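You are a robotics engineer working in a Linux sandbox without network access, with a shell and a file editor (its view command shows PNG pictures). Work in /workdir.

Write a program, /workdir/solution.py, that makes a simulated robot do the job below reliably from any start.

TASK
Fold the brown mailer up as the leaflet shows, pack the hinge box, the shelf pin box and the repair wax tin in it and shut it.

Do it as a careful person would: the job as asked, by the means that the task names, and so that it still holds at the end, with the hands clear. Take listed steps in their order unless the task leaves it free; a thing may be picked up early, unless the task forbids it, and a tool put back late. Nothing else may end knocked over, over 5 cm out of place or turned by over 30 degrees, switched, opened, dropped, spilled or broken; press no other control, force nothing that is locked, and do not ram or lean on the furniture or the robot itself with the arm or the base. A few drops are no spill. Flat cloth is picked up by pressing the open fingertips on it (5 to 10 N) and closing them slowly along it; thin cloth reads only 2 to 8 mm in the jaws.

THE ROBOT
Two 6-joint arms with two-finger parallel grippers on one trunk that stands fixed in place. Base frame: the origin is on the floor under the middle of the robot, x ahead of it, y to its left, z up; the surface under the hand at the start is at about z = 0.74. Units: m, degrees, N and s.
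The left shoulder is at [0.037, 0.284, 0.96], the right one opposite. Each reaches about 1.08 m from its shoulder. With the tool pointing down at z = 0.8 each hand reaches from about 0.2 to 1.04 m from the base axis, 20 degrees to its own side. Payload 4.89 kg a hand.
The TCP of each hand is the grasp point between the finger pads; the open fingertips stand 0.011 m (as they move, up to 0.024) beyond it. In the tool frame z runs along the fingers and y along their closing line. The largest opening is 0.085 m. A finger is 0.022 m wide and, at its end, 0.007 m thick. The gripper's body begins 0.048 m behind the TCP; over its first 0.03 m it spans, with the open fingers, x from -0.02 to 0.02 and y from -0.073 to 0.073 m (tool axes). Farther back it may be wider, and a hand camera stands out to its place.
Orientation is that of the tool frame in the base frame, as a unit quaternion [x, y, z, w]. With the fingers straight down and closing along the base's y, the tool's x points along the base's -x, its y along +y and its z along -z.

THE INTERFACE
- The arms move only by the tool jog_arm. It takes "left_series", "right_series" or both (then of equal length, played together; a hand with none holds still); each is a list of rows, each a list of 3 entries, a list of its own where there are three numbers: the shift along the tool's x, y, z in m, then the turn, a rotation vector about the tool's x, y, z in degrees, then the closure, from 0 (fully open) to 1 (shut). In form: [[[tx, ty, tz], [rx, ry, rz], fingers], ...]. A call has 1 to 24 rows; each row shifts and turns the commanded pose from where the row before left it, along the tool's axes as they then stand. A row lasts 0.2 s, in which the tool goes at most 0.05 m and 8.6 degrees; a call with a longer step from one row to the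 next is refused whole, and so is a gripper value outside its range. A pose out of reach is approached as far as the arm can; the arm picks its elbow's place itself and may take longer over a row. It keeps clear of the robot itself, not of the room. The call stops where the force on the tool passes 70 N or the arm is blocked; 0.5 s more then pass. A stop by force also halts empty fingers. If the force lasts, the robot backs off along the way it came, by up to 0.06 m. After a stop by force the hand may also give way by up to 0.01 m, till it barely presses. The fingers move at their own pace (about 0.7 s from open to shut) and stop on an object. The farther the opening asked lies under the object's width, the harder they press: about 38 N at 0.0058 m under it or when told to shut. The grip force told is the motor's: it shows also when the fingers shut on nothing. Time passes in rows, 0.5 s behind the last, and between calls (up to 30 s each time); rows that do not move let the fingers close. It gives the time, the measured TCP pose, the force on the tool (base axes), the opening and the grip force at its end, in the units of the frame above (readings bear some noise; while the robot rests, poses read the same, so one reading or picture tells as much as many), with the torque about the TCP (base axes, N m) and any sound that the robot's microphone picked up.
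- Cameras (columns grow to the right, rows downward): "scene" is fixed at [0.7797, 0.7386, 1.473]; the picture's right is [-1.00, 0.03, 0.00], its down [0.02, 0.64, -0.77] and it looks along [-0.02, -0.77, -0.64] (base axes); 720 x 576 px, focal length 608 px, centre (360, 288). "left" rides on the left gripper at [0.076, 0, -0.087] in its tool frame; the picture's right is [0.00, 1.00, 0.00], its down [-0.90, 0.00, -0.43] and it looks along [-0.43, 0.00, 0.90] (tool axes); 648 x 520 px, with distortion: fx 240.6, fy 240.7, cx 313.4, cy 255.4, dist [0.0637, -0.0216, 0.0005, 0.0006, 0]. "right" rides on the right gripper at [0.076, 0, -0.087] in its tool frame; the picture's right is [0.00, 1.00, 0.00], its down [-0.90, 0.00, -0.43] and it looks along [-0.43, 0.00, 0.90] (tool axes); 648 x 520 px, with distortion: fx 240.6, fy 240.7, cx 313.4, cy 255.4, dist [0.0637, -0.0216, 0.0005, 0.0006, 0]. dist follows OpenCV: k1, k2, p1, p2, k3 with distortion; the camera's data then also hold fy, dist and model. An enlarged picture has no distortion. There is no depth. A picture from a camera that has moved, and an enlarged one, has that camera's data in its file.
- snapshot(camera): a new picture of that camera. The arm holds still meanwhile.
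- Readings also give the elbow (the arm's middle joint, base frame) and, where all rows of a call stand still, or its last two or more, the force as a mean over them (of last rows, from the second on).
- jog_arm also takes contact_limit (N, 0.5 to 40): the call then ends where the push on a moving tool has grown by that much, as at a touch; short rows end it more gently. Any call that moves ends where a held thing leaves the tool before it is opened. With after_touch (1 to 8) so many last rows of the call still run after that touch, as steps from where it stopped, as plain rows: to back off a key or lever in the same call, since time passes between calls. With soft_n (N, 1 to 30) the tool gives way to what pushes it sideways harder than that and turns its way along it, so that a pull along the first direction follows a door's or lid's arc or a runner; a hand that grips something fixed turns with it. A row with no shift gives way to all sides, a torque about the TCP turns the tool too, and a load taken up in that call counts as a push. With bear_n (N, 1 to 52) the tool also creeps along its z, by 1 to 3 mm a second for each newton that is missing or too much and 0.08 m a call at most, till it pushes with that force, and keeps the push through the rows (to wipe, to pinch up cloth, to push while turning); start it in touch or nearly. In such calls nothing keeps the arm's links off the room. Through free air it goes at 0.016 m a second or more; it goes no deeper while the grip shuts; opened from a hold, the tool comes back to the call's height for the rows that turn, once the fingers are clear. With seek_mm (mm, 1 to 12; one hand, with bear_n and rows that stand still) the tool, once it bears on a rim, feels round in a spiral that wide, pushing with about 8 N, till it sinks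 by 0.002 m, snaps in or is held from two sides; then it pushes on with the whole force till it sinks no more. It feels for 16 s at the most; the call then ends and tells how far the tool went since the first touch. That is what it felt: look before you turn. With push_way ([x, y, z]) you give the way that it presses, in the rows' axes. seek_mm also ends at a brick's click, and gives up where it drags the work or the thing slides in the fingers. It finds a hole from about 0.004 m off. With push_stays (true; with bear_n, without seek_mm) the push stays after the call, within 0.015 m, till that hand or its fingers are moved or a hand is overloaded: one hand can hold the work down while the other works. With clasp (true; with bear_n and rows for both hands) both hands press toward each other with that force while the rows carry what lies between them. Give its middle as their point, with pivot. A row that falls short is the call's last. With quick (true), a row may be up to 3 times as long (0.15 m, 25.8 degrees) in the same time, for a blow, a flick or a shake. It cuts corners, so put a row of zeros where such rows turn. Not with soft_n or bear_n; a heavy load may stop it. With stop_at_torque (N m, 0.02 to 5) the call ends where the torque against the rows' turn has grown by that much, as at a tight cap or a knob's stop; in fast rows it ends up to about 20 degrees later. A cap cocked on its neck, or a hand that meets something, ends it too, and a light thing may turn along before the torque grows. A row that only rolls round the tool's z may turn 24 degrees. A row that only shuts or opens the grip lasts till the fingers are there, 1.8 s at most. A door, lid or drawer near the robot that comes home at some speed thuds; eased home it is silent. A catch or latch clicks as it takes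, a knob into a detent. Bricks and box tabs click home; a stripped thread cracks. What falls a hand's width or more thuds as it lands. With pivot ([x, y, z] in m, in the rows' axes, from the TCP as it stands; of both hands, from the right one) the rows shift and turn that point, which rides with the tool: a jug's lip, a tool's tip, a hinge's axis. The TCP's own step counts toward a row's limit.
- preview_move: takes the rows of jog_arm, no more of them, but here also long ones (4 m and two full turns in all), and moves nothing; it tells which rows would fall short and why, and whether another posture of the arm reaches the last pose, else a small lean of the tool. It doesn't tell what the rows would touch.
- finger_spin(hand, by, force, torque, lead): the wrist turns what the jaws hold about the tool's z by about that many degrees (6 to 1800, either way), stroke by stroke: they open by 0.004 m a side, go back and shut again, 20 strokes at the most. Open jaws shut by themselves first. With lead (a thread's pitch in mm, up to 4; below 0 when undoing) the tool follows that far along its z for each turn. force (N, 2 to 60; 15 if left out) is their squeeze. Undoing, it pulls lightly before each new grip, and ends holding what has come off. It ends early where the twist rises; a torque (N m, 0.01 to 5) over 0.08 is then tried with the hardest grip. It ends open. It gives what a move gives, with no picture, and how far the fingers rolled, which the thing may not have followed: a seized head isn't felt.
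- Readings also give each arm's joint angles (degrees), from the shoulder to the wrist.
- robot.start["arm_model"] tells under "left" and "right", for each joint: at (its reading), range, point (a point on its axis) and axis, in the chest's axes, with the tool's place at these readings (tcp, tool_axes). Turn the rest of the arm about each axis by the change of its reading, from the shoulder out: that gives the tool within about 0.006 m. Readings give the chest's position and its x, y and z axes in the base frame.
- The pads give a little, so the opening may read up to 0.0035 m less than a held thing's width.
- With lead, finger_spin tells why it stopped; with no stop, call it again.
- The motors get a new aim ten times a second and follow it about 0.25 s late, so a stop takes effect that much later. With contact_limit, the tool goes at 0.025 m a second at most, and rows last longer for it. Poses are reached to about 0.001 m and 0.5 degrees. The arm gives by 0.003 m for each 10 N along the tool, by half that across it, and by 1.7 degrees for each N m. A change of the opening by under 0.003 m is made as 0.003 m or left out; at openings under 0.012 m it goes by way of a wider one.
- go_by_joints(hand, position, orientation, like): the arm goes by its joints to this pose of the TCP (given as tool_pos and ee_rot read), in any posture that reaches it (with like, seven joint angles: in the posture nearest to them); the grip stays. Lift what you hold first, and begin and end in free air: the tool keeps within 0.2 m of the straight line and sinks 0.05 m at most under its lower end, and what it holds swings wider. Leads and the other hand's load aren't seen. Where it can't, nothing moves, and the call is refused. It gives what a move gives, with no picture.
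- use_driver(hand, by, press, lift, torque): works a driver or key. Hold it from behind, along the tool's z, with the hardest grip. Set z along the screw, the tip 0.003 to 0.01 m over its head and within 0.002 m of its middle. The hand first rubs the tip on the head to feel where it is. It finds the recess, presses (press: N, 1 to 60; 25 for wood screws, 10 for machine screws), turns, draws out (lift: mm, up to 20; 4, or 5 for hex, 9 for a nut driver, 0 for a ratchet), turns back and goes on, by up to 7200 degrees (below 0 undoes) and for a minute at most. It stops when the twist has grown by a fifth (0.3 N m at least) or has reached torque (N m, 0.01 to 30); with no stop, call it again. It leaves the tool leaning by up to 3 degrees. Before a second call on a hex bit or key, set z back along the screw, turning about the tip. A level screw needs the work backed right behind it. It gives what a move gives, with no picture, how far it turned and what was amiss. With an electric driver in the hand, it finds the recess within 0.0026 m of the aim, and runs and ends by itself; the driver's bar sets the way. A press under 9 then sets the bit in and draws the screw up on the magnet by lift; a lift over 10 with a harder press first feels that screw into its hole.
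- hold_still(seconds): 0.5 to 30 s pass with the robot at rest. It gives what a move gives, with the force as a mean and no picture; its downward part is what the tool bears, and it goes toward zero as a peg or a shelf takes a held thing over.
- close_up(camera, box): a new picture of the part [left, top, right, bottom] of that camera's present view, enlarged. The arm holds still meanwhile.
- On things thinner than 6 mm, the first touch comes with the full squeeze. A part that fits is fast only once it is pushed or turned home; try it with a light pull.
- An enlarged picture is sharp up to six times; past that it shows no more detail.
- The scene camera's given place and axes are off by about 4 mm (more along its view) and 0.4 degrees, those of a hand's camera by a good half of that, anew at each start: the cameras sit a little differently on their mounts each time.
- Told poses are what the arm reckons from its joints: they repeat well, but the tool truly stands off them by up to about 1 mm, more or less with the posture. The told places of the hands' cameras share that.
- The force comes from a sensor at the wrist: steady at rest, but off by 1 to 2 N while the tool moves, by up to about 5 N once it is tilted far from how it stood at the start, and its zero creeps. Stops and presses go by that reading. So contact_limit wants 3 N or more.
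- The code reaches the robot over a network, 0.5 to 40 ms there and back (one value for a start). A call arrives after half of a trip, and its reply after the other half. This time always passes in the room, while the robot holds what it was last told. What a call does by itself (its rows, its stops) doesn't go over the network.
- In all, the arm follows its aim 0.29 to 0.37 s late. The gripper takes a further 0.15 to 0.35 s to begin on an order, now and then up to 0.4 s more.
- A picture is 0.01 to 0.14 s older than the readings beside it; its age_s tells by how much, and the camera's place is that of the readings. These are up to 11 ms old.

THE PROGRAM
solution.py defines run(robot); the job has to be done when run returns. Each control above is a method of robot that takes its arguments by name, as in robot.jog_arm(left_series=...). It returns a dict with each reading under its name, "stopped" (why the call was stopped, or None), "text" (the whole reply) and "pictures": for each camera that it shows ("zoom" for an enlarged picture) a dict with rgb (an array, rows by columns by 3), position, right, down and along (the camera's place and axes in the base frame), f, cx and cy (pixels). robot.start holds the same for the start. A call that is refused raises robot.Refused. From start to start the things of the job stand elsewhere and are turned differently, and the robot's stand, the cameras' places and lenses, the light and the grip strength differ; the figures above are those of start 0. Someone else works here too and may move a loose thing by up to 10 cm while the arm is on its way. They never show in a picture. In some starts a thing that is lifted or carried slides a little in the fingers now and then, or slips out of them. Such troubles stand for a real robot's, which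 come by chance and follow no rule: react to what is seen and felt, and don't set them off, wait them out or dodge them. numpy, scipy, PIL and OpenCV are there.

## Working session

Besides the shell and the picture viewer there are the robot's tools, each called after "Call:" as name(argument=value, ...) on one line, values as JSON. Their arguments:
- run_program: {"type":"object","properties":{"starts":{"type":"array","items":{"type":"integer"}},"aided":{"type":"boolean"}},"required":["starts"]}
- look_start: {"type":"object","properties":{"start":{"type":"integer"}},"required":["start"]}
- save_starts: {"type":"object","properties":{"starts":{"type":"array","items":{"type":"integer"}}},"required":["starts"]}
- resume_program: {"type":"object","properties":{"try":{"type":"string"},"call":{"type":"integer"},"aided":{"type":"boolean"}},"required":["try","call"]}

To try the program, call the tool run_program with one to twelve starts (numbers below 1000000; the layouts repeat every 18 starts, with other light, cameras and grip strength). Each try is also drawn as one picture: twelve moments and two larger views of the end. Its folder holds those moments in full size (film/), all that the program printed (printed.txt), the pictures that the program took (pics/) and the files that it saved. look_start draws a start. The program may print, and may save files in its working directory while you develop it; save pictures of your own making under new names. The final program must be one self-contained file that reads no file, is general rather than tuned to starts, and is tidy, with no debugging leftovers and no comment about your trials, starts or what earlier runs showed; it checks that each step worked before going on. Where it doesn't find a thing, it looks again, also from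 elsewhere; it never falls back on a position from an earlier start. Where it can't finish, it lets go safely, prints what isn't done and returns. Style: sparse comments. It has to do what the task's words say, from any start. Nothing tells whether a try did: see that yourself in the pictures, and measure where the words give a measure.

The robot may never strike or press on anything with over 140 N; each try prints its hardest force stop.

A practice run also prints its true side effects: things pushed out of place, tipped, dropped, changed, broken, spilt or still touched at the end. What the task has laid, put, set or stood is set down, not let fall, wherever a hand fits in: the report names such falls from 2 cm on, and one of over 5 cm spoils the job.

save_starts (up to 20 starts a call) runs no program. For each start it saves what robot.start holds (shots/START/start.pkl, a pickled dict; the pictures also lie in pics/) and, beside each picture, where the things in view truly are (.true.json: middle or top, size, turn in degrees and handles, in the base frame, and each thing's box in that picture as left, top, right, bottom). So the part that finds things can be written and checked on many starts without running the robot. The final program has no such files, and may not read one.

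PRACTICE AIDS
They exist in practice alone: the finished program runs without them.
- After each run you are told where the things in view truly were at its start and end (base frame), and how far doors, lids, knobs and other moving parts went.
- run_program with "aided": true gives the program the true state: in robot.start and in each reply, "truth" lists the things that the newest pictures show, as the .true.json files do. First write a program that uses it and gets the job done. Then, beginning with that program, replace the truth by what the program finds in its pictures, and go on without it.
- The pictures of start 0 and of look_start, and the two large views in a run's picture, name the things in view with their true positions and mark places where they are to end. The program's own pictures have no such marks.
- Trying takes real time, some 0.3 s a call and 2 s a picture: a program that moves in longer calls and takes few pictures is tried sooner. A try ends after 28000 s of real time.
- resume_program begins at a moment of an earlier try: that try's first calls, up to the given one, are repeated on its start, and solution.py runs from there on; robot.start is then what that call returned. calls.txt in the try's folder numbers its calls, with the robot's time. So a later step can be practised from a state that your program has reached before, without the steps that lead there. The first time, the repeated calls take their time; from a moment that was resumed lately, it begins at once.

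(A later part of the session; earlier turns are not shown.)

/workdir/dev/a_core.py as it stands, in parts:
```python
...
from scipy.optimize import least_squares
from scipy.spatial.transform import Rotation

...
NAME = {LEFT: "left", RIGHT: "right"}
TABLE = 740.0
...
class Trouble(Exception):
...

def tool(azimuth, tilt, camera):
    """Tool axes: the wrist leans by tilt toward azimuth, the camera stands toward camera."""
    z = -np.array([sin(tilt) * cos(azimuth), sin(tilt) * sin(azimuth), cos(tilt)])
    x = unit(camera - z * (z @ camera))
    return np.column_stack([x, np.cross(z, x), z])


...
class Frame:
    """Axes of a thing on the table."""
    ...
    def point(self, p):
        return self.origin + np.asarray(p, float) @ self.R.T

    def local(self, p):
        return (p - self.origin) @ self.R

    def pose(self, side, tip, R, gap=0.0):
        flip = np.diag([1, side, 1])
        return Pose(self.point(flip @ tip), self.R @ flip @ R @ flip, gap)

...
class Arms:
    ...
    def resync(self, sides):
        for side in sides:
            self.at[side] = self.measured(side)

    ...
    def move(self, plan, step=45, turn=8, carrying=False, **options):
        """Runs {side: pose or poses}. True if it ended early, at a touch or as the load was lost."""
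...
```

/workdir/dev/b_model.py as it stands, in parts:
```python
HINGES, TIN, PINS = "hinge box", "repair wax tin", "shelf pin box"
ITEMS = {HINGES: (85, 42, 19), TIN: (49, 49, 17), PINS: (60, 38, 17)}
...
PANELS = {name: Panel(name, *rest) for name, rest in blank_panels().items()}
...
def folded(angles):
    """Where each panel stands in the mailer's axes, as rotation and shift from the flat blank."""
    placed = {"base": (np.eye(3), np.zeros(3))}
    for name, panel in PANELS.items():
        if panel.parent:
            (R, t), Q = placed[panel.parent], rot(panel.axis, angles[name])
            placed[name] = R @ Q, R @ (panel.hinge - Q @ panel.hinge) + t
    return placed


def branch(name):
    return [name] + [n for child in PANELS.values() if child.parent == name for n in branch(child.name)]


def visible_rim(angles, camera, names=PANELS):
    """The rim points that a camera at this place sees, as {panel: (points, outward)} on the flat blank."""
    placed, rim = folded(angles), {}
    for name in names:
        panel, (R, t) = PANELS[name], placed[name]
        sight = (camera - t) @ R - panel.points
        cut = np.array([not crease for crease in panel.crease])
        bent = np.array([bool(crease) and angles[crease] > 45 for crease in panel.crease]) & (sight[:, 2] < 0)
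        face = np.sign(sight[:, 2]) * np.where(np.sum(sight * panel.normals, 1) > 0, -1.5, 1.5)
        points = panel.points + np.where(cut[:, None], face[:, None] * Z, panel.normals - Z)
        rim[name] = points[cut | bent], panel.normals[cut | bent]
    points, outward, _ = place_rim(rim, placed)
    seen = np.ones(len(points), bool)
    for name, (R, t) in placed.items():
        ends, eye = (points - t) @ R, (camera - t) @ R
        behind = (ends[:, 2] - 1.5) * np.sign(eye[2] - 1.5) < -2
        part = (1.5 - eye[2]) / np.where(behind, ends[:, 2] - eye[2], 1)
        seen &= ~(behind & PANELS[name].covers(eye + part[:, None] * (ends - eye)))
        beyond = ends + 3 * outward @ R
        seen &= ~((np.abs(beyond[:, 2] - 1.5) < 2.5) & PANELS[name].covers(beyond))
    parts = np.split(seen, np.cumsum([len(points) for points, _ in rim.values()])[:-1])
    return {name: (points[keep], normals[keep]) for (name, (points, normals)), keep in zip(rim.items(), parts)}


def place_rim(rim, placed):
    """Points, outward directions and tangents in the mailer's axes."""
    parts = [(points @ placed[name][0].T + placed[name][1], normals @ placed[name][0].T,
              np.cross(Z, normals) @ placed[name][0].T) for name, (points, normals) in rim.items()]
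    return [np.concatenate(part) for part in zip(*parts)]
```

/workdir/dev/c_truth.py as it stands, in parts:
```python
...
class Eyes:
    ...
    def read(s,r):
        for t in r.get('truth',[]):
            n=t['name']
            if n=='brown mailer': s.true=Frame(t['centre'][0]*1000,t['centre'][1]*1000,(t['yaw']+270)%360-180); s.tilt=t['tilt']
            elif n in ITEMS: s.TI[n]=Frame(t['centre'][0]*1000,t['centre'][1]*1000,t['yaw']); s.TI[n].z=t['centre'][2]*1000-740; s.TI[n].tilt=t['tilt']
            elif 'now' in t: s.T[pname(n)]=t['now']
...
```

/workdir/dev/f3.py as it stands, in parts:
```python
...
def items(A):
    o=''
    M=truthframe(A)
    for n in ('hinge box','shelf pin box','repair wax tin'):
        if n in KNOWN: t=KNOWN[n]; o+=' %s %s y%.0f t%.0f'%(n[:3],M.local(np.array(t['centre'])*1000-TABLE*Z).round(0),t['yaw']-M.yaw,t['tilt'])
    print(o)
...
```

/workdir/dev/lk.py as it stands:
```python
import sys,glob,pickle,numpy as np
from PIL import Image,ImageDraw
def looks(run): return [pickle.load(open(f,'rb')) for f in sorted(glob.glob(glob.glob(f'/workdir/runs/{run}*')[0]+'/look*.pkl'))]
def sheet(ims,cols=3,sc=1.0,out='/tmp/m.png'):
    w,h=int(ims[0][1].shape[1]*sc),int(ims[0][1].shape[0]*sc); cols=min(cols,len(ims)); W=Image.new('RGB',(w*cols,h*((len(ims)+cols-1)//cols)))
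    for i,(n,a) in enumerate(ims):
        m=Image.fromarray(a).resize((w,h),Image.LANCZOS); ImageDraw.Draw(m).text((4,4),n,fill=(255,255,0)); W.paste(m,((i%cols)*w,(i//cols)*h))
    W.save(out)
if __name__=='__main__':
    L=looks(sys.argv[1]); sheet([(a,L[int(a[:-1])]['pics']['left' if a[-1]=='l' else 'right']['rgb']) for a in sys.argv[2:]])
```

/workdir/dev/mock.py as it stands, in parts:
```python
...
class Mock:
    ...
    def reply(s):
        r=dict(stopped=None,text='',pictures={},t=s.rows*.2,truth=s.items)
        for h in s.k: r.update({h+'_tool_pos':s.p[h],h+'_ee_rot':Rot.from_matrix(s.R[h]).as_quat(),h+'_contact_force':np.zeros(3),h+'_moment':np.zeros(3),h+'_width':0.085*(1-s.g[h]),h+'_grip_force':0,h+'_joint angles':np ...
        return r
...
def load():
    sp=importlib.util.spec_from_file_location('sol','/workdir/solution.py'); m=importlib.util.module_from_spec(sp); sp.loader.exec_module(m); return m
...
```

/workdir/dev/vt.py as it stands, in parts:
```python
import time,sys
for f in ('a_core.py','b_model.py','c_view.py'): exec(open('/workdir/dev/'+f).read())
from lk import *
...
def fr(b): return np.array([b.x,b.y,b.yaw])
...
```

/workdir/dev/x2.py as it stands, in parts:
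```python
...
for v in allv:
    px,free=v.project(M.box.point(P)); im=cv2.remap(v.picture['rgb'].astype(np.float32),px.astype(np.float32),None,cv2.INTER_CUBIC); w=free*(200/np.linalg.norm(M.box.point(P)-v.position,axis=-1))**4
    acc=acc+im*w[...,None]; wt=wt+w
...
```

View /tmp/m.png

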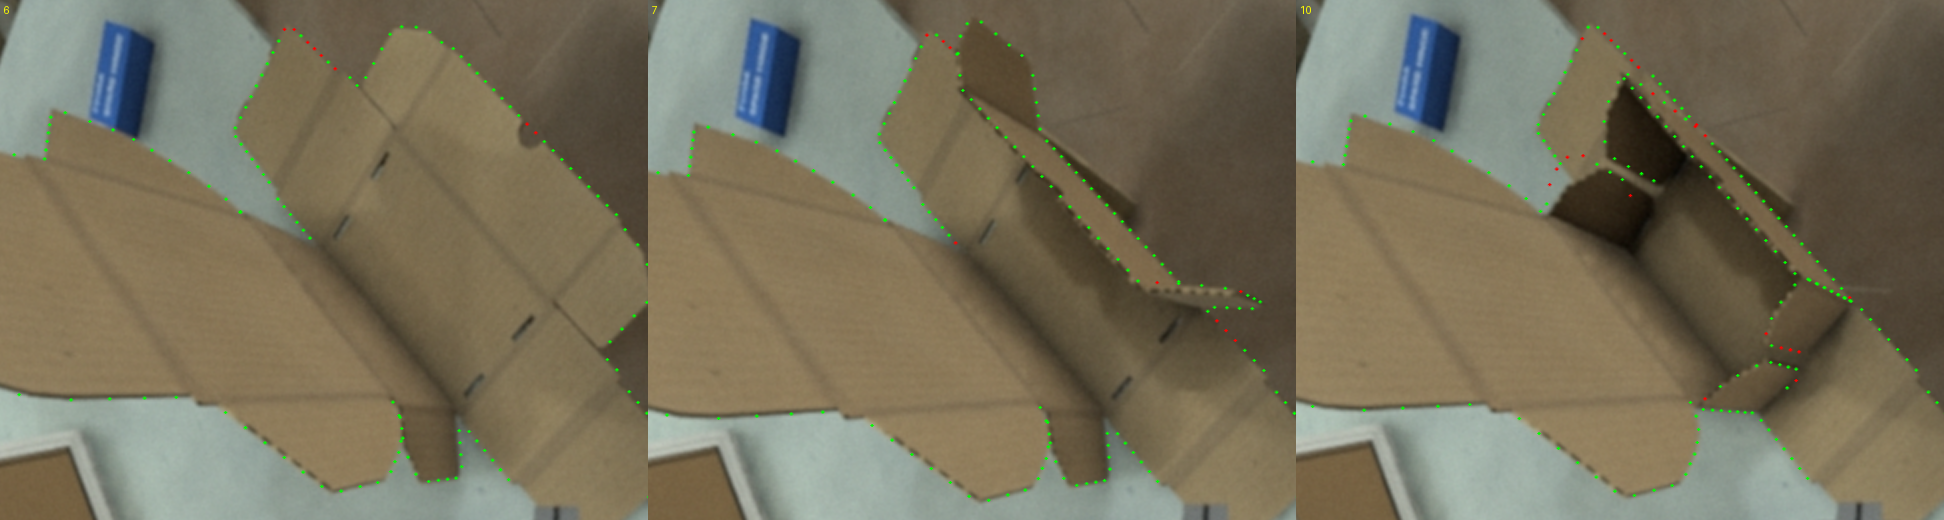

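```bash
cd /workdir/dev; cat > c_view.py <<'EOF'


class View:
    """A picture from a hand's camera. Its mount, shared by that camera's views, corrects the told place."""

    def __init__(self, picture, mount):
        self.picture, self.mount = picture, mount
        self.position = 1000 * np.asarray(picture["position"]) - TABLE * Z
        self.focal = np.array([picture["f"], picture["fy"]])
        self.centre = np.array([picture["cx"], picture["cy"]]) - 0.5
        self.rgb = cv2.GaussianBlur(picture["rgb"].astype(np.float32), (0, 0), 0.7)
        pixels, free = self.project(np.mgrid[640:1000:10, -450:550:10, 0:1].reshape(3, -1).T)
        colours = self.at(self.rgb, pixels[free])
        self.rgb /= np.median(colours[colours[:, 2] > 0.9 * np.percentile(colours[:, 2], 85)], axis=0)
        red, _, blue = np.moveaxis(self.rgb, -1, 0)
        self.brown = np.clip(((red - blue) / (red + blue + 0.02) - 0.04) / 0.14, 0, 1)

    @property
    def axes(self):
        told = np.array([self.picture[k] for k in ("right", "down", "along")])
        return Rotation.from_rotvec(np.radians(self.mount[3:])).as_matrix() @ told

    def project(self, points):
        """Pixels, and which of them lie in the picture and clear of the hand's own fingers."""
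        p = (points - self.position) @ self.axes.T + self.mount[:3]
        depth = np.maximum(p[..., 2], 1)
        x, y = p[..., 0] / depth, p[..., 1] / depth
        k1, k2, p1, p2, _ = self.picture["dist"]
        r2 = np.minimum(x * x + y * y, 3)
        k = 1 + r2 * (k1 + r2 * k2)
        pixels = np.stack([x * k + 2 * p1 * x * y + p2 * (r2 + 2 * x * x),
                           y * k + 2 * p2 * x * y + p1 * (r2 + 2 * y * y)], -1) * self.focal + self.centre
        free = ((r2 < 2.5) & (y < np.maximum(0.09, 0.62 * np.abs(x)))
                & np.all((pixels > 4) & (pixels < np.array(self.rgb.shape[1::-1]) - 5), -1))
        return pixels, free

    def at_height(self, pixels, height):
        flat = cv2.undistortPoints(((pixels - self.centre) / self.focal)[:, None], np.eye(3), np.array(self.picture["dist"]))
        rays, eye = np.c_[flat[:, 0], np.ones(len(flat))] @ self.axes, self.position - self.mount[:3] @ self.axes
        return eye + rays * (height - eye[2]) / np.minimum(rays[:, 2:], -0.01)

    @staticmethod
    def at(image, pixels):
        flat = pixels.reshape(-1, 2).astype(np.float32)
        padded = np.pad(flat, ((0, 1000 - len(flat) % 1000), (0, 0))).reshape(-1, 1000, 2)
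        values = cv2.remap(image, padded, None, cv2.INTER_LINEAR)
        return values.reshape(-1, *image.shape[2:])[:len(flat)].reshape(pixels.shape[:-1] + image.shape[2:])

    def rim_pixels(self, box, points, tangents):
        pixels, free = self.project(box.point(points))
        along = self.project(box.point(points + tangents))[0] - pixels
        along /= np.linalg.norm(along, axis=1, keepdims=True) + 1e-9
        return pixels, along[:, ::-1] * (1, -1), free

    def edges(self, pixels, normals, offsets):
        """How sharply the colour changes across each rim point, at these offsets from it."""
        spots = pixels[:, None] + offsets[:, None] * normals[:, None]
        step, side = 0.8 * normals[:, None], 1.5 * normals[:, None, ::-1] * (1, -1)
        return contrast(*(sum(self.at(self.rgb, spots + s * step + k * side) for k in (-1, 0, 1)) / 3 for s in (-1, 1)))

    def outlines(self, name):
        """Convex outlines of the patches that have this thing's colour, the largest first."""
        red, green, blue = np.moveaxis(self.rgb + 0.02, -1, 0)
        mask = {HINGES: (blue > 1.55 * red) & (blue > 1.25 * green),
                TIN: (red > 2.1 * green) & (red > 2.1 * blue) & (green < 1.5 * blue),
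                PINS: (green > 2.3 * blue) & (green > 0.58 * red)}[name]
        mask = cv2.morphologyEx(mask.astype(np.uint8), cv2.MORPH_OPEN, np.ones((2, 2)))
        mask = cv2.morphologyEx(mask, cv2.MORPH_CLOSE, np.ones((5, 5)))
        hulls = [cv2.convexHull(c) for c in cv2.findContours(mask, cv2.RETR_EXTERNAL, cv2.CHAIN_APPROX_SIMPLE)[0]]
        return [h[:, 0] - 0.5 for h in sorted(hulls, key=cv2.contourArea, reverse=True)[:6] if cv2.contourArea(h) > 60]

    def find(self, name, floor=0):
        """Each place where the thing may lie. Its footprint is what the outline covers at both its foot and its top."""
        length, width, height = ITEMS[name]
        postures = [(length, width, height), (length, height, width), (width, height, length)][:2 if name == TIN else 3]
        for outline, size in itertools.product(self.outlines(name), postures):
            foot, top = (self.at_height(outline, floor + z) for z in (0, size[2]))
            area, shared = cv2.intersectConvexConvex(*(cv2.convexHull(p[:, :2].astype(np.float32)) for p in (foot, top)))
            if area > 200:
                (x, y), (a, b), yaw = cv2.minAreaRect(shared)
                misfit = np.hypot(max(a, b) - size[0], min(a, b) - size[1]) + 3 * (size != postures[0])
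                yield Item(x, y, yaw + 90 * (b > a), size, misfit, np.linalg.norm(self.position - (x, y, 0)))


def contrast(a, b):
    return np.linalg.norm(a - b, axis=-1) / (0.4 + (a + b).mean(-1) / 2)


class Item(Frame):
    def __init__(self, x, y, yaw, size, misfit, distance):
        super().__init__(x, y, (yaw + 90) % 180 - 90)
        self.size, self.misfit, self.distance = np.array(size), misfit, distance


class Mailer:
    """The mailer's place and crease angles, fitted to the edges in the pictures."""

    def __init__(self):
        self.box = Frame(760, 30, 0)
        self.angles = {name: 0.0 for name in PANELS if name != "base"}
        self.loose = set()

    def rim(self, view, names=PANELS):
        return visible_rim(self.angles, self.box.local(view.position), names)

    def search(self, views, reach, turn, step):
        """Tries places around the present one: coarsely for brown inside the outline, finely for edges along it."""
        shifts = np.mgrid[-reach:reach + 1:step, -reach:reach + 1:step, 0:1].reshape(3, -1).T[:, None]
        rims = [[part[::2] for part in place_rim(self.rim(view), folded(self.angles))] for view in views]
        best = -np.inf, None
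        for yaw in np.arange(-turn, turn + 0.1, step / 3):
            box, score = Frame(self.box.x, self.box.y, self.box.yaw + yaw), 0
            for view, (points, outward, _) in zip(views, rims):
                (inside, a), (outside, b) = (view.project(box.point(points + s * step * outward) + shifts) for s in (-0.7, 0.7))
                if step > 4:
                    gain = view.at(view.brown, inside) - view.at(view.brown, outside)
                else:
                    gain = np.minimum(contrast(view.at(view.rgb, inside), view.at(view.rgb, outside)), 0.25)
                score = score + np.sum(gain * (a & b), axis=1)
            if score.max() > best[0]:
                best = score.max(), Frame(*(box.origin + shifts[score.argmax(), 0])[:2], box.yaw)
        self.box = best[1]

    def support(self, views, names=PANELS):
        """For each rim point in sight, how clearly the picture has an edge there, from 0 to 1."""
        found, placed = [], folded(self.angles)
        for view in views:
            points, _, tangents = place_rim(self.rim(view, names), placed)
            pixels, normals, free = view.rim_pixels(self.box, points, tangents)
            strength = view.edges(pixels[free], normals[free], np.array([-1, 0, 1])).max(1, initial=0)
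            found.append(np.clip((strength - 0.03) / 0.09, 0, 1))
        return np.concatenate(found)

    def fits(self, views):
        support = self.support(views)
        return len(support) > 60 and support.mean() > 0.7

    def scan(self, views, name, low, high):
        expected, scores = self.angles[name], {}
        for angle in np.arange(low, high + 1, 2.0):
            self.angles[name] = angle
            scores[angle] = np.sum(self.support(views, branch(name)) - 0.4) - min(abs(angle - expected), 30) / 15
        self.angles[name] = max(scores, key=scores.get)

    def refine(self, views, names=(), mounts=(), windows=(4, 2.5, 1.5)):
        """Least squares on the nearest edges, for the place, these angles and these camera mounts."""
        def apply(values):
            self.box = Frame(*values[:3])
            self.angles.update(zip(names, values[3:]))
            for mount, part in zip(mounts, values[3 + len(names):].reshape(-1, 6)):
                mount[:] = part

        def misfit(values):
            apply(values)
            placed = folded(self.angles)
            errors = np.concatenate([
                np.sum((view.project(self.box.point(place_rim(rim, placed)[0][keep]))[0] - goal) * normals, 1)
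                for view, rim, keep, goal, normals in matches])
            return np.r_[errors / (1 + errors ** 2) ** 0.4, (values - prior) / spread]
        values = np.r_[self.box.x, self.box.y, self.box.yaw, [self.angles[n] for n in names], np.ravel(mounts)]
        prior = np.r_[values[:3 + len(names)], np.zeros(6 * len(mounts))]
        spread = np.r_[20, 20, 10, [4] * len(names), [1.5, 1.5, 1.5, 0.15, 0.15, 0.15] * len(mounts)]
        for window in windows:
            matches, offsets = [], np.linspace(-window, window, 21)
            for view in views:
                rim = self.rim(view)
                points, _, tangents = place_rim(rim, folded(self.angles))
                pixels, normals, free = view.rim_pixels(self.box, points, tangents)
                strength = view.edges(pixels, normals, offsets)
                peak = strength.argmax(1)
                keep = free & (strength.max(1) > 0.07) & (peak > 0) & (peak < 20)
                matches.append((view, rim, keep, (pixels + offsets[peak, None] * normals)[keep], normals[keep]))
            values = least_squares(misfit, values, x_scale=spread, max_nfev=4).x
            apply(values)

    def track(self, views, moved):
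        """Follows the mailer from its last state, searching ever wider. moved holds the angles to expect."""
        box, angles = self.box, {**self.angles, **moved}
        self.loose |= set(moved)
        names = [name for name in PANELS if name in self.loose]
        for levels in ([], [(42, 14, 6)], [(192, 180, 24), (24, 10, 6)]):
            self.box, self.angles = box, dict(angles)
            for level in levels + [(12, 4, 3)]:
                self.search(views, *level)
            self.refine(views, windows=(3, 2))
            for span in (16, 6):
                for name in names:
                    now = self.angles[name]
                    self.scan(views, name, *((-50, 110) if name in moved else (now - span, now + span)))
                self.refine(views, names)
            if self.fits(views):
                return True
        self.box, self.angles = box, angles
        return False


class Eyes(Mailer):
    VIEWPOINTS = (((-40, 230, 190), tool(90, 30, -X - Y)), ((-20, 190, 250), tool(90, 20, -Y)),
                  ((-130, 170, 250), tool(180, 20, -X)), ((-40, 170, 230), tool(90, 15, Y)))

    def __init__(self, arms):
        super().__init__()
        self.arms, self.mounts = arms, {side: np.zeros(6) for side in NAME}
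        self.items, self.edge = {}, None

    def view(self, side):
        return View(self.arms.robot.snapshot(camera=NAME[side])["pictures"][NAME[side]], self.mounts[side])

    def overlook(self, viewpoint=0):
        spot = Frame(np.clip(self.box.x, 600, 740), np.clip(self.box.y, -100, 160), 0)
        self.arms.move({s: [spot.pose(s, *self.VIEWPOINTS[viewpoint])] * 3 for s in NAME})
        self.arms.resync(NAME)

    def views_from(self, viewpoint):
        self.overlook(viewpoint)
        return [self.view(side) for side in NAME]

    def survey(self):
        """Finds the blank and the table's edge, and sets the cameras right by the blank's outline."""
        for first in (1, 2, 0):
            views = self.views_from(first)
            self.search(views, 192, 180, 24)
            self.search(views, 24, 10, 6)
            self.search(views, 12, 4, 3)
            self.refine(views)
            for viewpoint in (v for v in (1, 2, 3, 0) if v != first):
                views += self.views_from(viewpoint)
            self.refine(views, mounts=list(self.mounts.values()), windows=(5, 3, 2))
            if all(self.fits([view]) for view in views):
                self.edge = self.find_edge(views)
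                self.find_items(views)
                return
            for mount in self.mounts.values():
                mount[:] = 0
        raise Trouble("could not find the blank")

    @staticmethod
    def find_edge(views):
        """The table's front edge: the nearest line across where the top's colour ends."""
        xs = np.arange(480, 720, 0.5)
        grid = np.stack(np.broadcast_arrays(xs[:, None], np.arange(-400, 501, 10), 0), -1)
        steps = []
        for view in views:
            (before, a), (behind, b) = (view.project(grid + s * X) for s in (-1.5, 1.5))
            before, behind = view.at(view.rgb, before), view.at(view.rgb, behind)
            steps.append(((behind - before)[..., 2] * (behind[..., 2] > 0.5))[:, np.all(a & b, axis=0)])
        return xs[np.percentile(np.hstack(steps), 60, axis=1).argmax()]

    def find_items(self, views):
        """Updates each thing that these views show whole."""
        for name in ITEMS:
            found = [item for view in views for item in view.find(name)
                     if item.misfit < 9 and self.edge < item.x < self.edge + 450 and abs(item.y) < 700]
            if found:
                self.items[name] = min(found, key=lambda item: item.misfit + item.distance / 60)

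    def look(self, moved):
        for viewpoint in (0, 2, 1):
            views = self.views_from(viewpoint)
            if self.track(views, moved):
                return self.find_items(views)
        raise Trouble("lost sight of the mailer")
EOF
cat > x1.py <<'EOF'
from vt import *
def sh(n): return {'front':'F','back':'B','lid':'lid','tuck':'T'}.get(n) or n[0].upper()+''.join(w[0] for w in n.split()[1:])
for run in ('033_start4','033_start1'):
    L=looks(run); E=Eyes(None); it=iter(L)
    E.views_from=lambda k:(lambda l:[View(l['pics'][NAME[s]],E.mounts[s]) for s in NAME])(next(it))
    t=time.time(); E.survey(); print(fr(E.box)-L[0]['box'],E.edge,time.time()-t)
    for n,i in E.items.items(): print(n,fr(i),L[0]['items'][n],i.size,i.misfit,i.distance)
    for i,exp in ((4,{}),(5,{}),(6,{'back':92,'lid':-8,'left back ear':-35,'right back ear':-35}),(7,{'front':92,'left front ear':-35,'right front ear':-35}),
         (8,{'left front ear':88,'left back ear':88}),(9,{'right front ear':88,'right back ear':88}),(10,{})):
        if i<6: E.box=Frame(E.edge+32,L[5]['box'][1],0)
        t=time.time(); vs=E.views_from(0); ok=E.track(vs,exp); E.find_items(vs)
        print(i,ok,fr(E.box)-L[i]['box'],' '.join('%s %.1f/%.0f'%(sh(n),E.angles[n],L[i]['angles'].get(n,0)) for n in sorted(E.loose)),'%.1fs sup %.2f'%(time.time()-t,E.support(vs).mean()),[(fr(k)[:2]-L[0]['items'][n][:2]).round().tolist() for n,k in E.items.items()])
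EOF
python3 x1.py
```

```text
[ 0.82 -1.36 -0.25] 635.5 2.902723789215088
hinge box [ 747.52 -183.03  -49.51] (750.0, -184.0, 9.0, 131.0, 0) [85 42 19] 0.7648440468089271 311.58895889325913
shelf pin box [ 861.19 -167.76  -58.54] (864.0, -168.0, 8.0, -58.0, 0) [60 38 17] 4.669803498251335 344.0643243685277
4 True [ 0.31 -0.87 -0.32]  0.5s sup 0.94 [[-2.0, 4.0], [-3.0, 0.0]]
5 True [ 0.04 -0.87 -0.45]  0.5s sup 0.96 [[-2.0, 2.0], [-3.0, 0.0]]
6 True [ 0.88 -1.    0.2 ] B 95.2/159 Lbe -36.7/-36 lid -11.2/-24 Rbe -40.3/-40 5.1s sup 0.91 [[-2.0, 3.0], [-3.0, 0.0]]
7 True [-0.21 -1.25 -0.23] B 94.1/94 F 93.1/160 Lbe -37.4/-36 Lfe -37.2/-41 lid -10.6/-10 Rbe -40.3/-40 Rfe -40.7/-41 4.0s sup 0.91 [[-2.0, 2.0], [-3.0, 0.0]]
8 True [-0.03 -1.6  -0.44] B 86.2/86 F 83.9/83 Lbe 83.6/85 Lfe 91.0/92 lid -10.8/-10 Rbe -29.5/-40 Rfe -42.8/-41 3.4s sup 0.91 [[-2.0, 3.0], [-3.0, 0.0]]
9 True [ 0.13 -1.55 -0.38] B 82.5/83 F 85.1/85 Lbe 84.1/85 Lfe 91.5/92 lid -11.0/-10 Rbe 90.5/88 Rfe 89.4/88 3.4s sup 0.94 [[-2.0, 2.0], [-3.0, 0.0]]
10 True [ 0.75 -1.64 -0.41] B 93.3/83 F 90.7/85 Lbe 85.2/85 Lfe 90.2/92 lid -11.5/-10 Rbe 90.4/88 Rfe 91.9/88 1.9s sup 0.95 [[-2.0, 3.0], [-3.0, 0.0]]
[-0.24 -1.82 -0.19] 585.5 2.5530190467834473
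hinge box [ 708.09 -314.28   20.9 ] (708.0, -312.0, 9.0, -159.0, 0) [85 42 19] 1.3666933914146284 416.48361322471925
shelf pin box [ 828.03 -244.5    70.12] (829.0, -246.0, 8.0, -110.0, 0) [60 38 17] 5.50255129930833 324.13184580576984
4 True [-0.09 -0.92 -0.27]  0.5s sup 0.91 [[0.0, -2.0], [-1.0, 1.0]]
5 True [ 0.5  -1.09  0.28]  0.5s sup 0.95 [[-1.0, 1.0], [-1.0, 1.0]]
6 True [ 0.14 -1.02 -0.19] B 94.7/158 Lbe -39.4/-38 lid -10.0/-24 Rbe -37.8/-39 4.5s sup 0.94 [[-1.0, 1.0], [-1.0, 1.0]]
7 True [ 0.02 -1.61 -0.31] B 93.7/94 F 92.6/159 Lbe -40.0/-38 Lfe -38.9/-41 lid -9.9/-10 Rbe -38.8/-39 Rfe -39.0/-41 4.2s sup 0.94 [[-1.0, 1.0], [-1.0, 1.0]]
8 True [ 0.57 -1.32 -0.27] B 86.6/88 F 83.1/83 Lbe 83.8/84 Lfe -3.6/92 lid -9.9/-10 Rbe -38.6/-39 Rfe -41.5/-41 3.4s sup 0.93 [[-1.0, 1.0], [-1.0, 1.0]]
9 True [ 0.05 -1.65 -0.2 ] B 83.4/84 F 86.5/86 Lbe 83.9/84 Lfe -5.2/92 lid -9.8/-10 Rbe 87.0/88 Rfe 87.5/88 3.4s sup 0.89 [[-1.0, 1.0], [-1.0, 1.0]]
10 True [ 0.41 -0.65 -0.21] B 93.1/84 F 88.2/86 Lbe 82.7/84 Lfe 0.1/92 lid -10.3/-10 Rbe 88.2/88 Rfe 89.8/88 1.8s sup 0.91 [[-1.0, 2.0], [-1.0, 1.0]]
```

```bash
cd /workdir/dev; python3 - <<'EOF'
s=open('c_view.py').read()
i=s.index('    def support('); j=s.index('    def refine(')
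s=s[:i]+'''    def support(self, views):
        """For each rim point in sight, how clearly the picture has an edge there, and a weight that counts no edge twice."""
        found, weights, placed = [], [], folded(self.angles)
        for view in views:
            points, _, tangents = place_rim(self.rim(view), placed)
            pixels, normals, free = view.rim_pixels(self.box, points, tangents)
            strength = view.edges(pixels[free], normals[free], np.array([-1, 0, 1])).max(1, initial=0)
            found.append(np.clip((strength - 0.03) / 0.09, 0, 1))
            weights.append(1 / np.exp(-cdist(pixels[free], pixels[free], "sqeuclidean") / 18).sum(1))
        return np.concatenate(found), np.concatenate(weights)

    def fits(self, views):
        support = self.support(views)[0]
        return len(support) > 60 and support.mean() > 0.7

    def scan(self, views, name, angles):
        expected, scores = self.angles[name], {}
        for angle in angles:
            self.angles[name] = angle
            support, weights = self.support(views)
            scores[angle] = (support - 0.5) @ weights - min(abs(angle - expected), 30) / 15
        self.angles[name] = max(scores, key=scores.get)
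        self.scores=scores

'''+s[j:]
s=s.replace('''            for span in (16, 6):
                for name in names:
                    now = self.angles[name]
                    self.scan(views, name, *((-50, 110) if name in moved else (now - span, now + span)))
                self.refine(views, names)
''','''            for name in names:
                self.scan(views, name, self.angles[name] + np.arange(-12, 13, 3))
            self.refine(views, names)
            for name in (name for name in names if name in moved):
                self.scan(views, name, np.r_[self.angles[name], -51:112:3])
                if DEBUG: A=np.array(list(self.scores)); S=np.array(list(self.scores.values())); far=abs(A-self.angles[name])>12; print('      %s %.0f, 2nd %.0f margin %.1f'%(name,self.angles[name],A[far][S[far].argmax()],S.max()-S[far].max()))
            self.refine(views, names)
''')
s=s.replace('''    def rim(self, view, names=PANELS):
        return visible_rim(self.angles, self.box.local(view.position), names)''','''    def rim(self, view):
        return visible_rim(self.angles, self.box.local(view.position))''')
open('c_view.py','w').write(s)
s=open('b_model.py').read()
i=s.index('def branch('); j=s.index('def visible_rim')
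s=s[:i]+s[j:]
s=s.replace("camera, names=PANELS):","camera):").replace('''    for name in names:
        panel, (R, t) = PANELS[name], placed[name]''','''    for name, panel in PANELS.items():
        R, t = placed[name]''')
s=s.replace('''def place_rim(rim, placed):
    """Points, outward directions and tangents in the mailer's axes."""
    parts = [(points @ placed[name][0].T + placed[name][1], normals @ placed[name][0].T,
              np.cross(Z, normals) @ placed[name][0].T) for name, (points, normals) in rim.items()]''','''def place_rim(rim, placed):
    """Points, outward directions and tangents in the mailer's axes."""
    parts = [(points @ placed[name][0].T + placed[name][1], normals @ placed[name][0].T,
              normals[:, [1, 0, 2]] * (-1, 1, 0) @ placed[name][0].T) for name, (points, normals) in rim.items()]''')
open('b_model.py','w').write(s)
s=open('a_core.py').read()
s=s.replace("from scipy.spatial.transform","from scipy.spatial.distance import cdist\nfrom scipy.spatial.transform")
open('a_core.py','w').write(s)
EOF
sed -i 's/E.support(vs).mean()/E.support(vs)[0].mean()/; s/^from vt import \*/from vt import *\nimport vt; vt.DEBUG=1/' x1.py; python3 x1.py | grep -v '^hinge\|^shelf'; cat > x2.py <<'EOF'
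from vt import *
import json
out={n:[] for n in list(ITEMS)+['card']}
for run in ('033_start4','033_start1'):
  for l in looks(run)[:4]:
    for c in ('left','right'):
        v=View(l['pics'][c],np.zeros(6))
        for n,t in l['items'].items():
            P=Frame(t[0],t[1],t[3]).point(np.mgrid[-15:16:3,-15:16:3,17:18].reshape(3,-1).T); px,f=v.project(P)
            if f.all(): out[n].append(np.median(v.at(v.rgb,px),axis=0)); 
            if f.all() and n==TIN: print([(i.misfit,i.size) for i in v.find(n)],[len(o) for o in v.outlines(n)])
for n,o in out.items(): print(n,np.array(o)[::3])
EOF
python3 x2.py
```

```text
[ 0.82 -1.36 -0.25] 635.5 2.0660905838012695
4 True [ 0.31 -0.87 -0.32]  0.4s sup 0.94 [[-2.0, 4.0], [-3.0, 0.0]]
5 True [ 0.04 -0.87 -0.45]  0.4s sup 0.96 [[-2.0, 2.0], [-3.0, 0.0]]
      back 96, 2nd -51 margin 49.1
      lid -11, 2nd -24 margin 52.3
      left back ear -36, 2nd -51 margin 4.7
      right back ear -40, 2nd -27 margin 4.7
6 True [ 0.89 -1.35  0.22] B 95.3/159 Lbe -36.6/-36 lid -10.0/-24 Rbe -40.5/-40 3.1s sup 0.93 [[-2.0, 3.0], [-3.0, 0.0]]
      front 93, 2nd 81 margin 40.2
      left front ear -39, 2nd -24 margin 9.5
      right front ear -39, 2nd -24 margin 4.2
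7 True [-0.18 -1.65 -0.23] B 94.2/94 F 93.1/160 Lbe -36.9/-36 Lfe -37.0/-41 lid -10.3/-10 Rbe -40.9/-40 Rfe -40.9/-41 3.2s sup 0.91 [[-2.0, 2.0], [-3.0, 0.0]]
      left front ear 91, 2nd 78 margin 7.5
      left back ear 84, 2nd 72 margin 7.5
8 True [-0.05 -1.65 -0.44] B 86.0/86 F 84.0/83 Lbe 83.7/85 Lfe 90.7/92 lid -10.5/-10 Rbe -41.6/-40 Rfe -42.8/-41 2.6s sup 0.91 [[-2.0, 3.0], [-3.0, 0.0]]
      right front ear 89, 2nd 102 margin 6.4
      right back ear 91, 2nd 78 margin 9.2
9 True [ 0.14 -1.62 -0.38] B 82.4/83 F 85.1/85 Lbe 83.8/85 Lfe 90.8/92 lid -10.8/-10 Rbe 90.8/88 Rfe 89.8/88 2.4s sup 0.94 [[-2.0, 2.0], [-3.0, 0.0]]
10 True [ 0.73 -1.32 -0.4 ] B 93.0/83 F 90.6/85 Lbe 85.7/85 Lfe 90.5/92 lid -11.3/-10 Rbe 90.0/88 Rfe 91.1/88 1.3s sup 0.94 [[-2.0, 3.0], [-3.0, 0.0]]
[-0.24 -1.82 -0.19] 585.5 1.8503878116607666
4 True [-0.09 -0.92 -0.27]  0.4s sup 0.91 [[0.0, -2.0], [-1.0, 1.0]]
5 True [ 0.5  -1.09  0.28]  0.4s sup 0.95 [[-1.0, 1.0], [-1.0, 1.0]]
      back 95, 2nd -48 margin 58.2
      lid -10, 2nd -24 margin 57.2
      left back ear -38, 2nd -51 margin 3.5
      right back ear -38, 2nd -51 margin 4.2
6 True [ 0.15 -1.03 -0.19] B 94.7/158 Lbe -39.2/-38 lid -9.9/-24 Rbe -38.8/-39 2.9s sup 0.94 [[-1.0, 1.0], [-1.0, 1.0]]
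      front 93, 2nd 108 margin 53.7
      left front ear -36, 2nd -21 margin 10.9
      right front ear -39, 2nd -21 margin 11.7
7 True [ 0.03 -1.62 -0.31] B 93.7/94 F 92.6/159 Lbe -39.9/-38 Lfe -38.7/-41 lid -9.9/-10 Rbe -38.8/-39 Rfe -39.0/-41 2.9s sup 0.94 [[-1.0, 1.0], [-1.0, 1.0]]
      left front ear 94, 2nd -3 margin 5.0
      left back ear 84, 2nd 72 margin 7.3
8 True [ 0.69 -1.27 -0.3 ] B 86.7/88 F 83.1/83 Lbe 84.1/84 Lfe 95.4/92 lid -10.0/-10 Rbe -38.7/-39 Rfe -41.5/-41 2.6s sup 0.91 [[-1.0, 1.0], [-1.0, 1.0]]
      right front ear 87, 2nd 102 margin 5.9
      right back ear 87, 2nd 75 margin 8.9
9 True [ 0.1  -1.59 -0.22] B 83.4/84 F 86.5/86 Lbe 82.8/84 Lfe 93.1/92 lid -9.9/-10 Rbe 86.8/88 Rfe 87.4/88 2.5s sup 0.90 [[-1.0, 1.0], [-1.0, 1.0]]
10 True [ 0.4  -0.58 -0.24] B 93.1/84 F 90.9/86 Lbe 82.4/84 Lfe 93.8/92 lid -10.2/-10 Rbe 88.4/88 Rfe 88.1/88 1.2s sup 0.91 [[-1.0, 2.0], [-1.0, 1.0]]
[(np.float64(14.654849757765662), array([49, 49, 17]))] [17]
[(np.float64(19.83185571508996), array([49, 49, 17]))] [19]
[(np.float64(14.214529208092207), array([49, 49, 17]))] [20]
[(np.float64(15.804779433313936), array([49, 49, 17]))] [22]
hinge box [[0.32 0.56 1.01]
 [0.36 0.59 1.05]]
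repair wax tin [[1.11 0.8  0.79]
 [1.01 0.74 0.73]]
shelf pin box [[1.32 1.07 0.33]
 [1.33 1.06 0.31]
 [1.11 0.9  0.33]]
card []
```

```bash
cd /workdir/dev; python3 - <<'EOF'
from vt import *
import json,glob
for k in (0,1,4):
    j=json.load(open(glob.glob(f'/workdir/shots/{k}/pics/*scene*.true.json')[0])); j=j if isinstance(j,list) else j['things']
    print([(t['name'],t['size']) for t in j if t['name'] in ITEMS])
ims=[]
for run in ('033_start4','033_start1'):
  for l in looks(run)[:4]:
    for c in ('left','right'):
        v=View(l['pics'][c],np.zeros(6))
        for n,t in l['items'].items():
            px,f=v.project(np.array([t[0],t[1],9.]))
            if n!=HINGES and 40<px[0]<608 and 40<px[1]<480 and len(v.outlines(n)):
                x,y=px.astype(int)-36; im=cv2.resize(v.picture['rgb'][y:y+72,x:x+72],None,fx=4,fy=4,interpolation=cv2.INTER_CUBIC)
                for o in v.outlines(n): cv2.polylines(im,[((o-(x,y)+.5)*4).astype(np.int32)],True,(0,255,0))
                ims.append(('%d %.0f'%(f,min([i.misfit for i in v.find(n)]+[99])),im))
sheet(ims[:18],cols=6)
EOF
```

```text
[('hinge box', [0.085, 0.042, 0.019]), ('shelf pin box', [0.06, 0.038, 0.017]), ('repair wax tin', [0.049, 0.049, 0.017])]
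[('hinge box', [0.085, 0.042, 0.019]), ('shelf pin box', [0.06, 0.038, 0.017]), ('repair wax tin', [0.049, 0.049, 0.017])]
[('hinge box', [0.085, 0.042, 0.019]), ('shelf pin box', [0.06, 0.038, 0.017]), ('repair wax tin', [0.049, 0.049, 0.017])]
```

View /tmp/m.png

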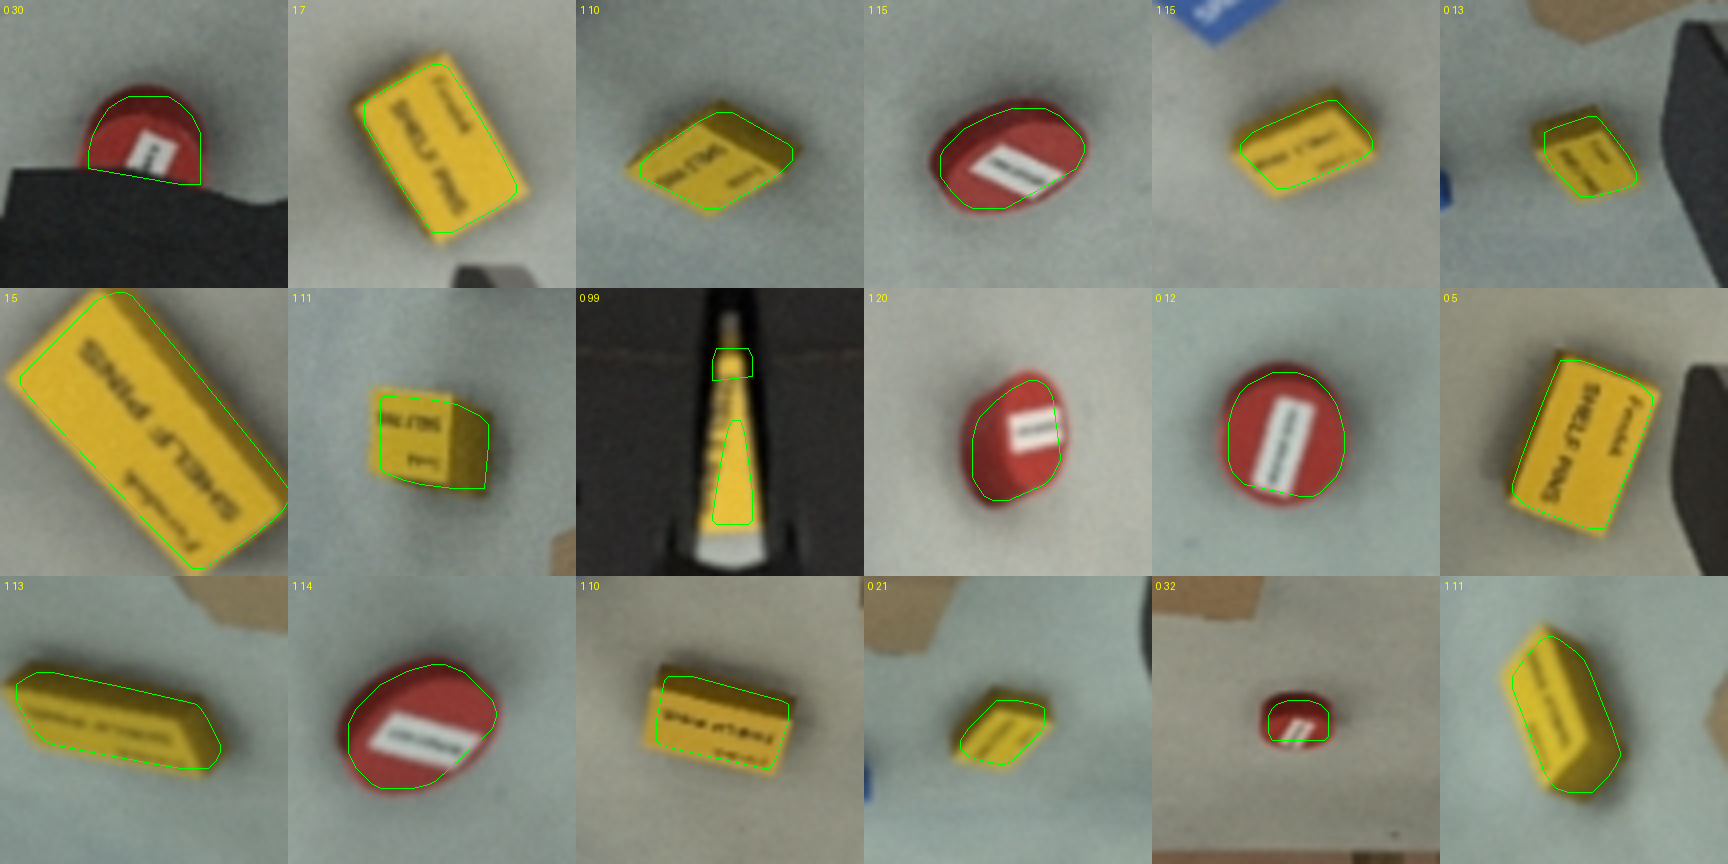

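```bash
cd /workdir/dev; python3 - <<'EOF'
s=open('c_view.py').read()
i=s.index('        red, green, blue = np.moveaxis(self.rgb + 0.02'); j=s.index('    def find(self')
s=s[:i]+'''        red, green, blue = np.moveaxis(np.log(self.rgb + 0.02), -1, 0)
        hue = {HINGES: np.minimum(blue - red, 2 * (blue - green)) / 0.65,
               TIN: np.minimum(red - green, 2 * (red + blue) - 4 * green) / 0.72,
               PINS: np.minimum(green - blue, 1.8 - 2 * (red - green)) / 0.85}[name]
        core = cv2.morphologyEx((hue > 1).astype(np.uint8), cv2.MORPH_OPEN, np.ones((3, 3)))
        mask = cv2.morphologyEx(cv2.dilate(core, np.ones((7, 7))) & (hue > 0.38), cv2.MORPH_CLOSE, np.ones((5, 5)))
        hulls = [cv2.convexHull(c) for c in cv2.findContours(mask, cv2.RETR_EXTERNAL, cv2.CHAIN_APPROX_SIMPLE)[0]]
        return [h[:, 0].astype(float) for h in sorted(hulls, key=cv2.contourArea, reverse=True)[:6]]

'''+s[j:]
open('c_view.py','w').write(s)
EOF
cat > x2.py <<'EOF'
from vt import *
import json,glob,pickle
R={n:[] for n in ITEMS}; extra=[]
def test(v,items,tag):
    for n,t in items.items():
        px,f=v.project(Frame(t[0],t[1],t[3]).point(np.array([(a*ITEMS[n][0]/2,b*ITEMS[n][1]/2,z) for a in(-1,1) for b in (-1,1) for z in (0,18)])))
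        F=[i for i in v.find(n)]; near=[i for i in F if np.hypot(i.x-t[0],i.y-t[1])<30]
        extra.extend((tag,n,int(i.x),int(i.y),round(i.misfit)) for i in F if i not in near and i.misfit<10 and 560<i.x<1100 and abs(i.y)<700)
        d=np.linalg.norm(v.position-(t[0],t[1],0))
        if f.all() and d<600:
            b=min(near,key=lambda i:i.misfit,default=None)
            R[n].append((d,b.misfit,b.x-t[0],b.y-t[1],(b.yaw-t[3]+90)%180-90,b.size[2]) if b else (d,99,0,0,0,0))
for run in ('033_start4','033_start1'):
  for l in looks(run)[:4]:
    for c in ('left','right'): test(View(l['pics'][c],np.zeros(6)),l['items'],run)
for k in range(18):
    d=pickle.load(open(f'/workdir/shots/{k}/start.pkl','rb'))
    j=json.load(open(glob.glob(f'/workdir/shots/{k}/pics/*scene*.true.json')[0])); j=j if isinstance(j,list) else j['things']
    items={t['name']:(t['centre'][0]*1000,t['centre'][1]*1000,0,t['yaw']) for t in j if t['name'] in ITEMS}
    for c in ('left','right'): test(View(d['pictures'][c],np.zeros(6)),items,k)
for n,r in R.items(): r=np.array(sorted(r)); print(n,len(r)); print(r.T.round().astype(int))
print(extra)
EOF
python3 x2.py
```

```text
hinge box 11
[[312 348 385 387 391 400 405 430 431 435 545]
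 [  2   3   6   1   2   3   1   4   3   2   4]
 [ -2  -5   1  -3  -1   2   0   1   1   0   6]
 [  1   4   3  -2   2   0  -1   0   1  -2  -9]
 [  0   0   0  -1   0   0   0  -1   0   0   0]
 [ 19  19  19  19  19  19  19  19  19  19  19]]
repair wax tin 8
[[400 403 412 426 429 462 468 501]
 [  3  28   2  29   6   4   6   3]
 [  0  -9   1 -12   2  -1   2   5]
 [ -1  -5   0  -6  -7   3  -9   0]
 [ 80  -1   3  -3  79 -78  80  80]
 [ 17  17  17  17  17  17  17  17]]
shelf pin box 4
[[345 391 452 591]
 [  1   2   2   2]
 [ -4  -1   0   8]
 [  1   0  -2  -9]
 [  0   0  -1   0]
 [ 17  17  17  17]]
[]
```

```bash
cd /workdir/dev; python3 - <<'EOF'
s=open('x2.py').read()
s=s.replace("extra=[]","extra=[]; ims=[]").replace("            R[n].append(","""            if not b or b.misfit>5.5:
                x,y=np.clip(px.mean(0).astype(int)-36,0,(576,448)); im=cv2.resize(v.picture['rgb'][y:y+72,x:x+72],None,fx=4,fy=4,interpolation=cv2.INTER_CUBIC)
                for o in v.outlines(n): cv2.polylines(im,[((o-(x,y)+.5)*4).astype(np.int32)],True,(0,255,0))
                ims.append((str(tag),im)); print(v.at(v.rgb,px.mean(0)+np.array([[-8,0],[8,0],[0,8],[0,-8]])).tolist())
            R[n].append(""")+"\nsheet(ims,cols=6)"
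exec(s.replace("print(r.T.round().astype(int))",""))
EOF
```

```text
[[1.30978524684906, 1.1196682453155518, 1.1422176361083984], [1.0393368005752563, 0.40874600410461426, 0.392806738615036], [1.159745454788208, 1.0965098142623901, 1.118324875831604], [1.0236525535583496, 0.3705569803714752, 0.3569759726524353]]
[[1.300595998764038, 1.1423909664154053, 1.1602338552474976], [1.0221590995788574, 0.42027270793914795, 0.4038037359714508], [1.2966678142547607, 1.1321009397506714, 1.155580997467041], [0.9100985527038574, 0.3412854075431824, 0.31999891996383667]]
[[1.0327341556549072, 0.392742395401001, 0.36305302381515503], [1.2519266605377197, 1.1775766611099243, 1.2039978504180908], [1.285438895225525, 1.0755051374435425, 1.0903162956237793], [1.0253727436065674, 0.3669196367263794, 0.3432219624519348]]
[[1.0660326480865479, 0.48670098185539246, 0.4772762656211853], [1.2270381450653076, 1.1301233768463135, 1.1492490768432617], [1.1717180013656616, 0.7761421799659729, 0.7744971513748169], [1.08262038230896, 0.38902875781059265, 0.36647549271583557]]
[[0.32351481914520264, 0.5782211422920227, 1.0028537511825562], [0.3217757046222687, 0.5606733560562134, 0.9904646873474121], [0.3435164988040924, 0.5871564745903015, 0.9966932535171509], [0.34017840027809143, 0.5695000290870667, 0.9764852523803711]]
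hinge box 11
repair wax tin 8
shelf pin box 4
[]
```

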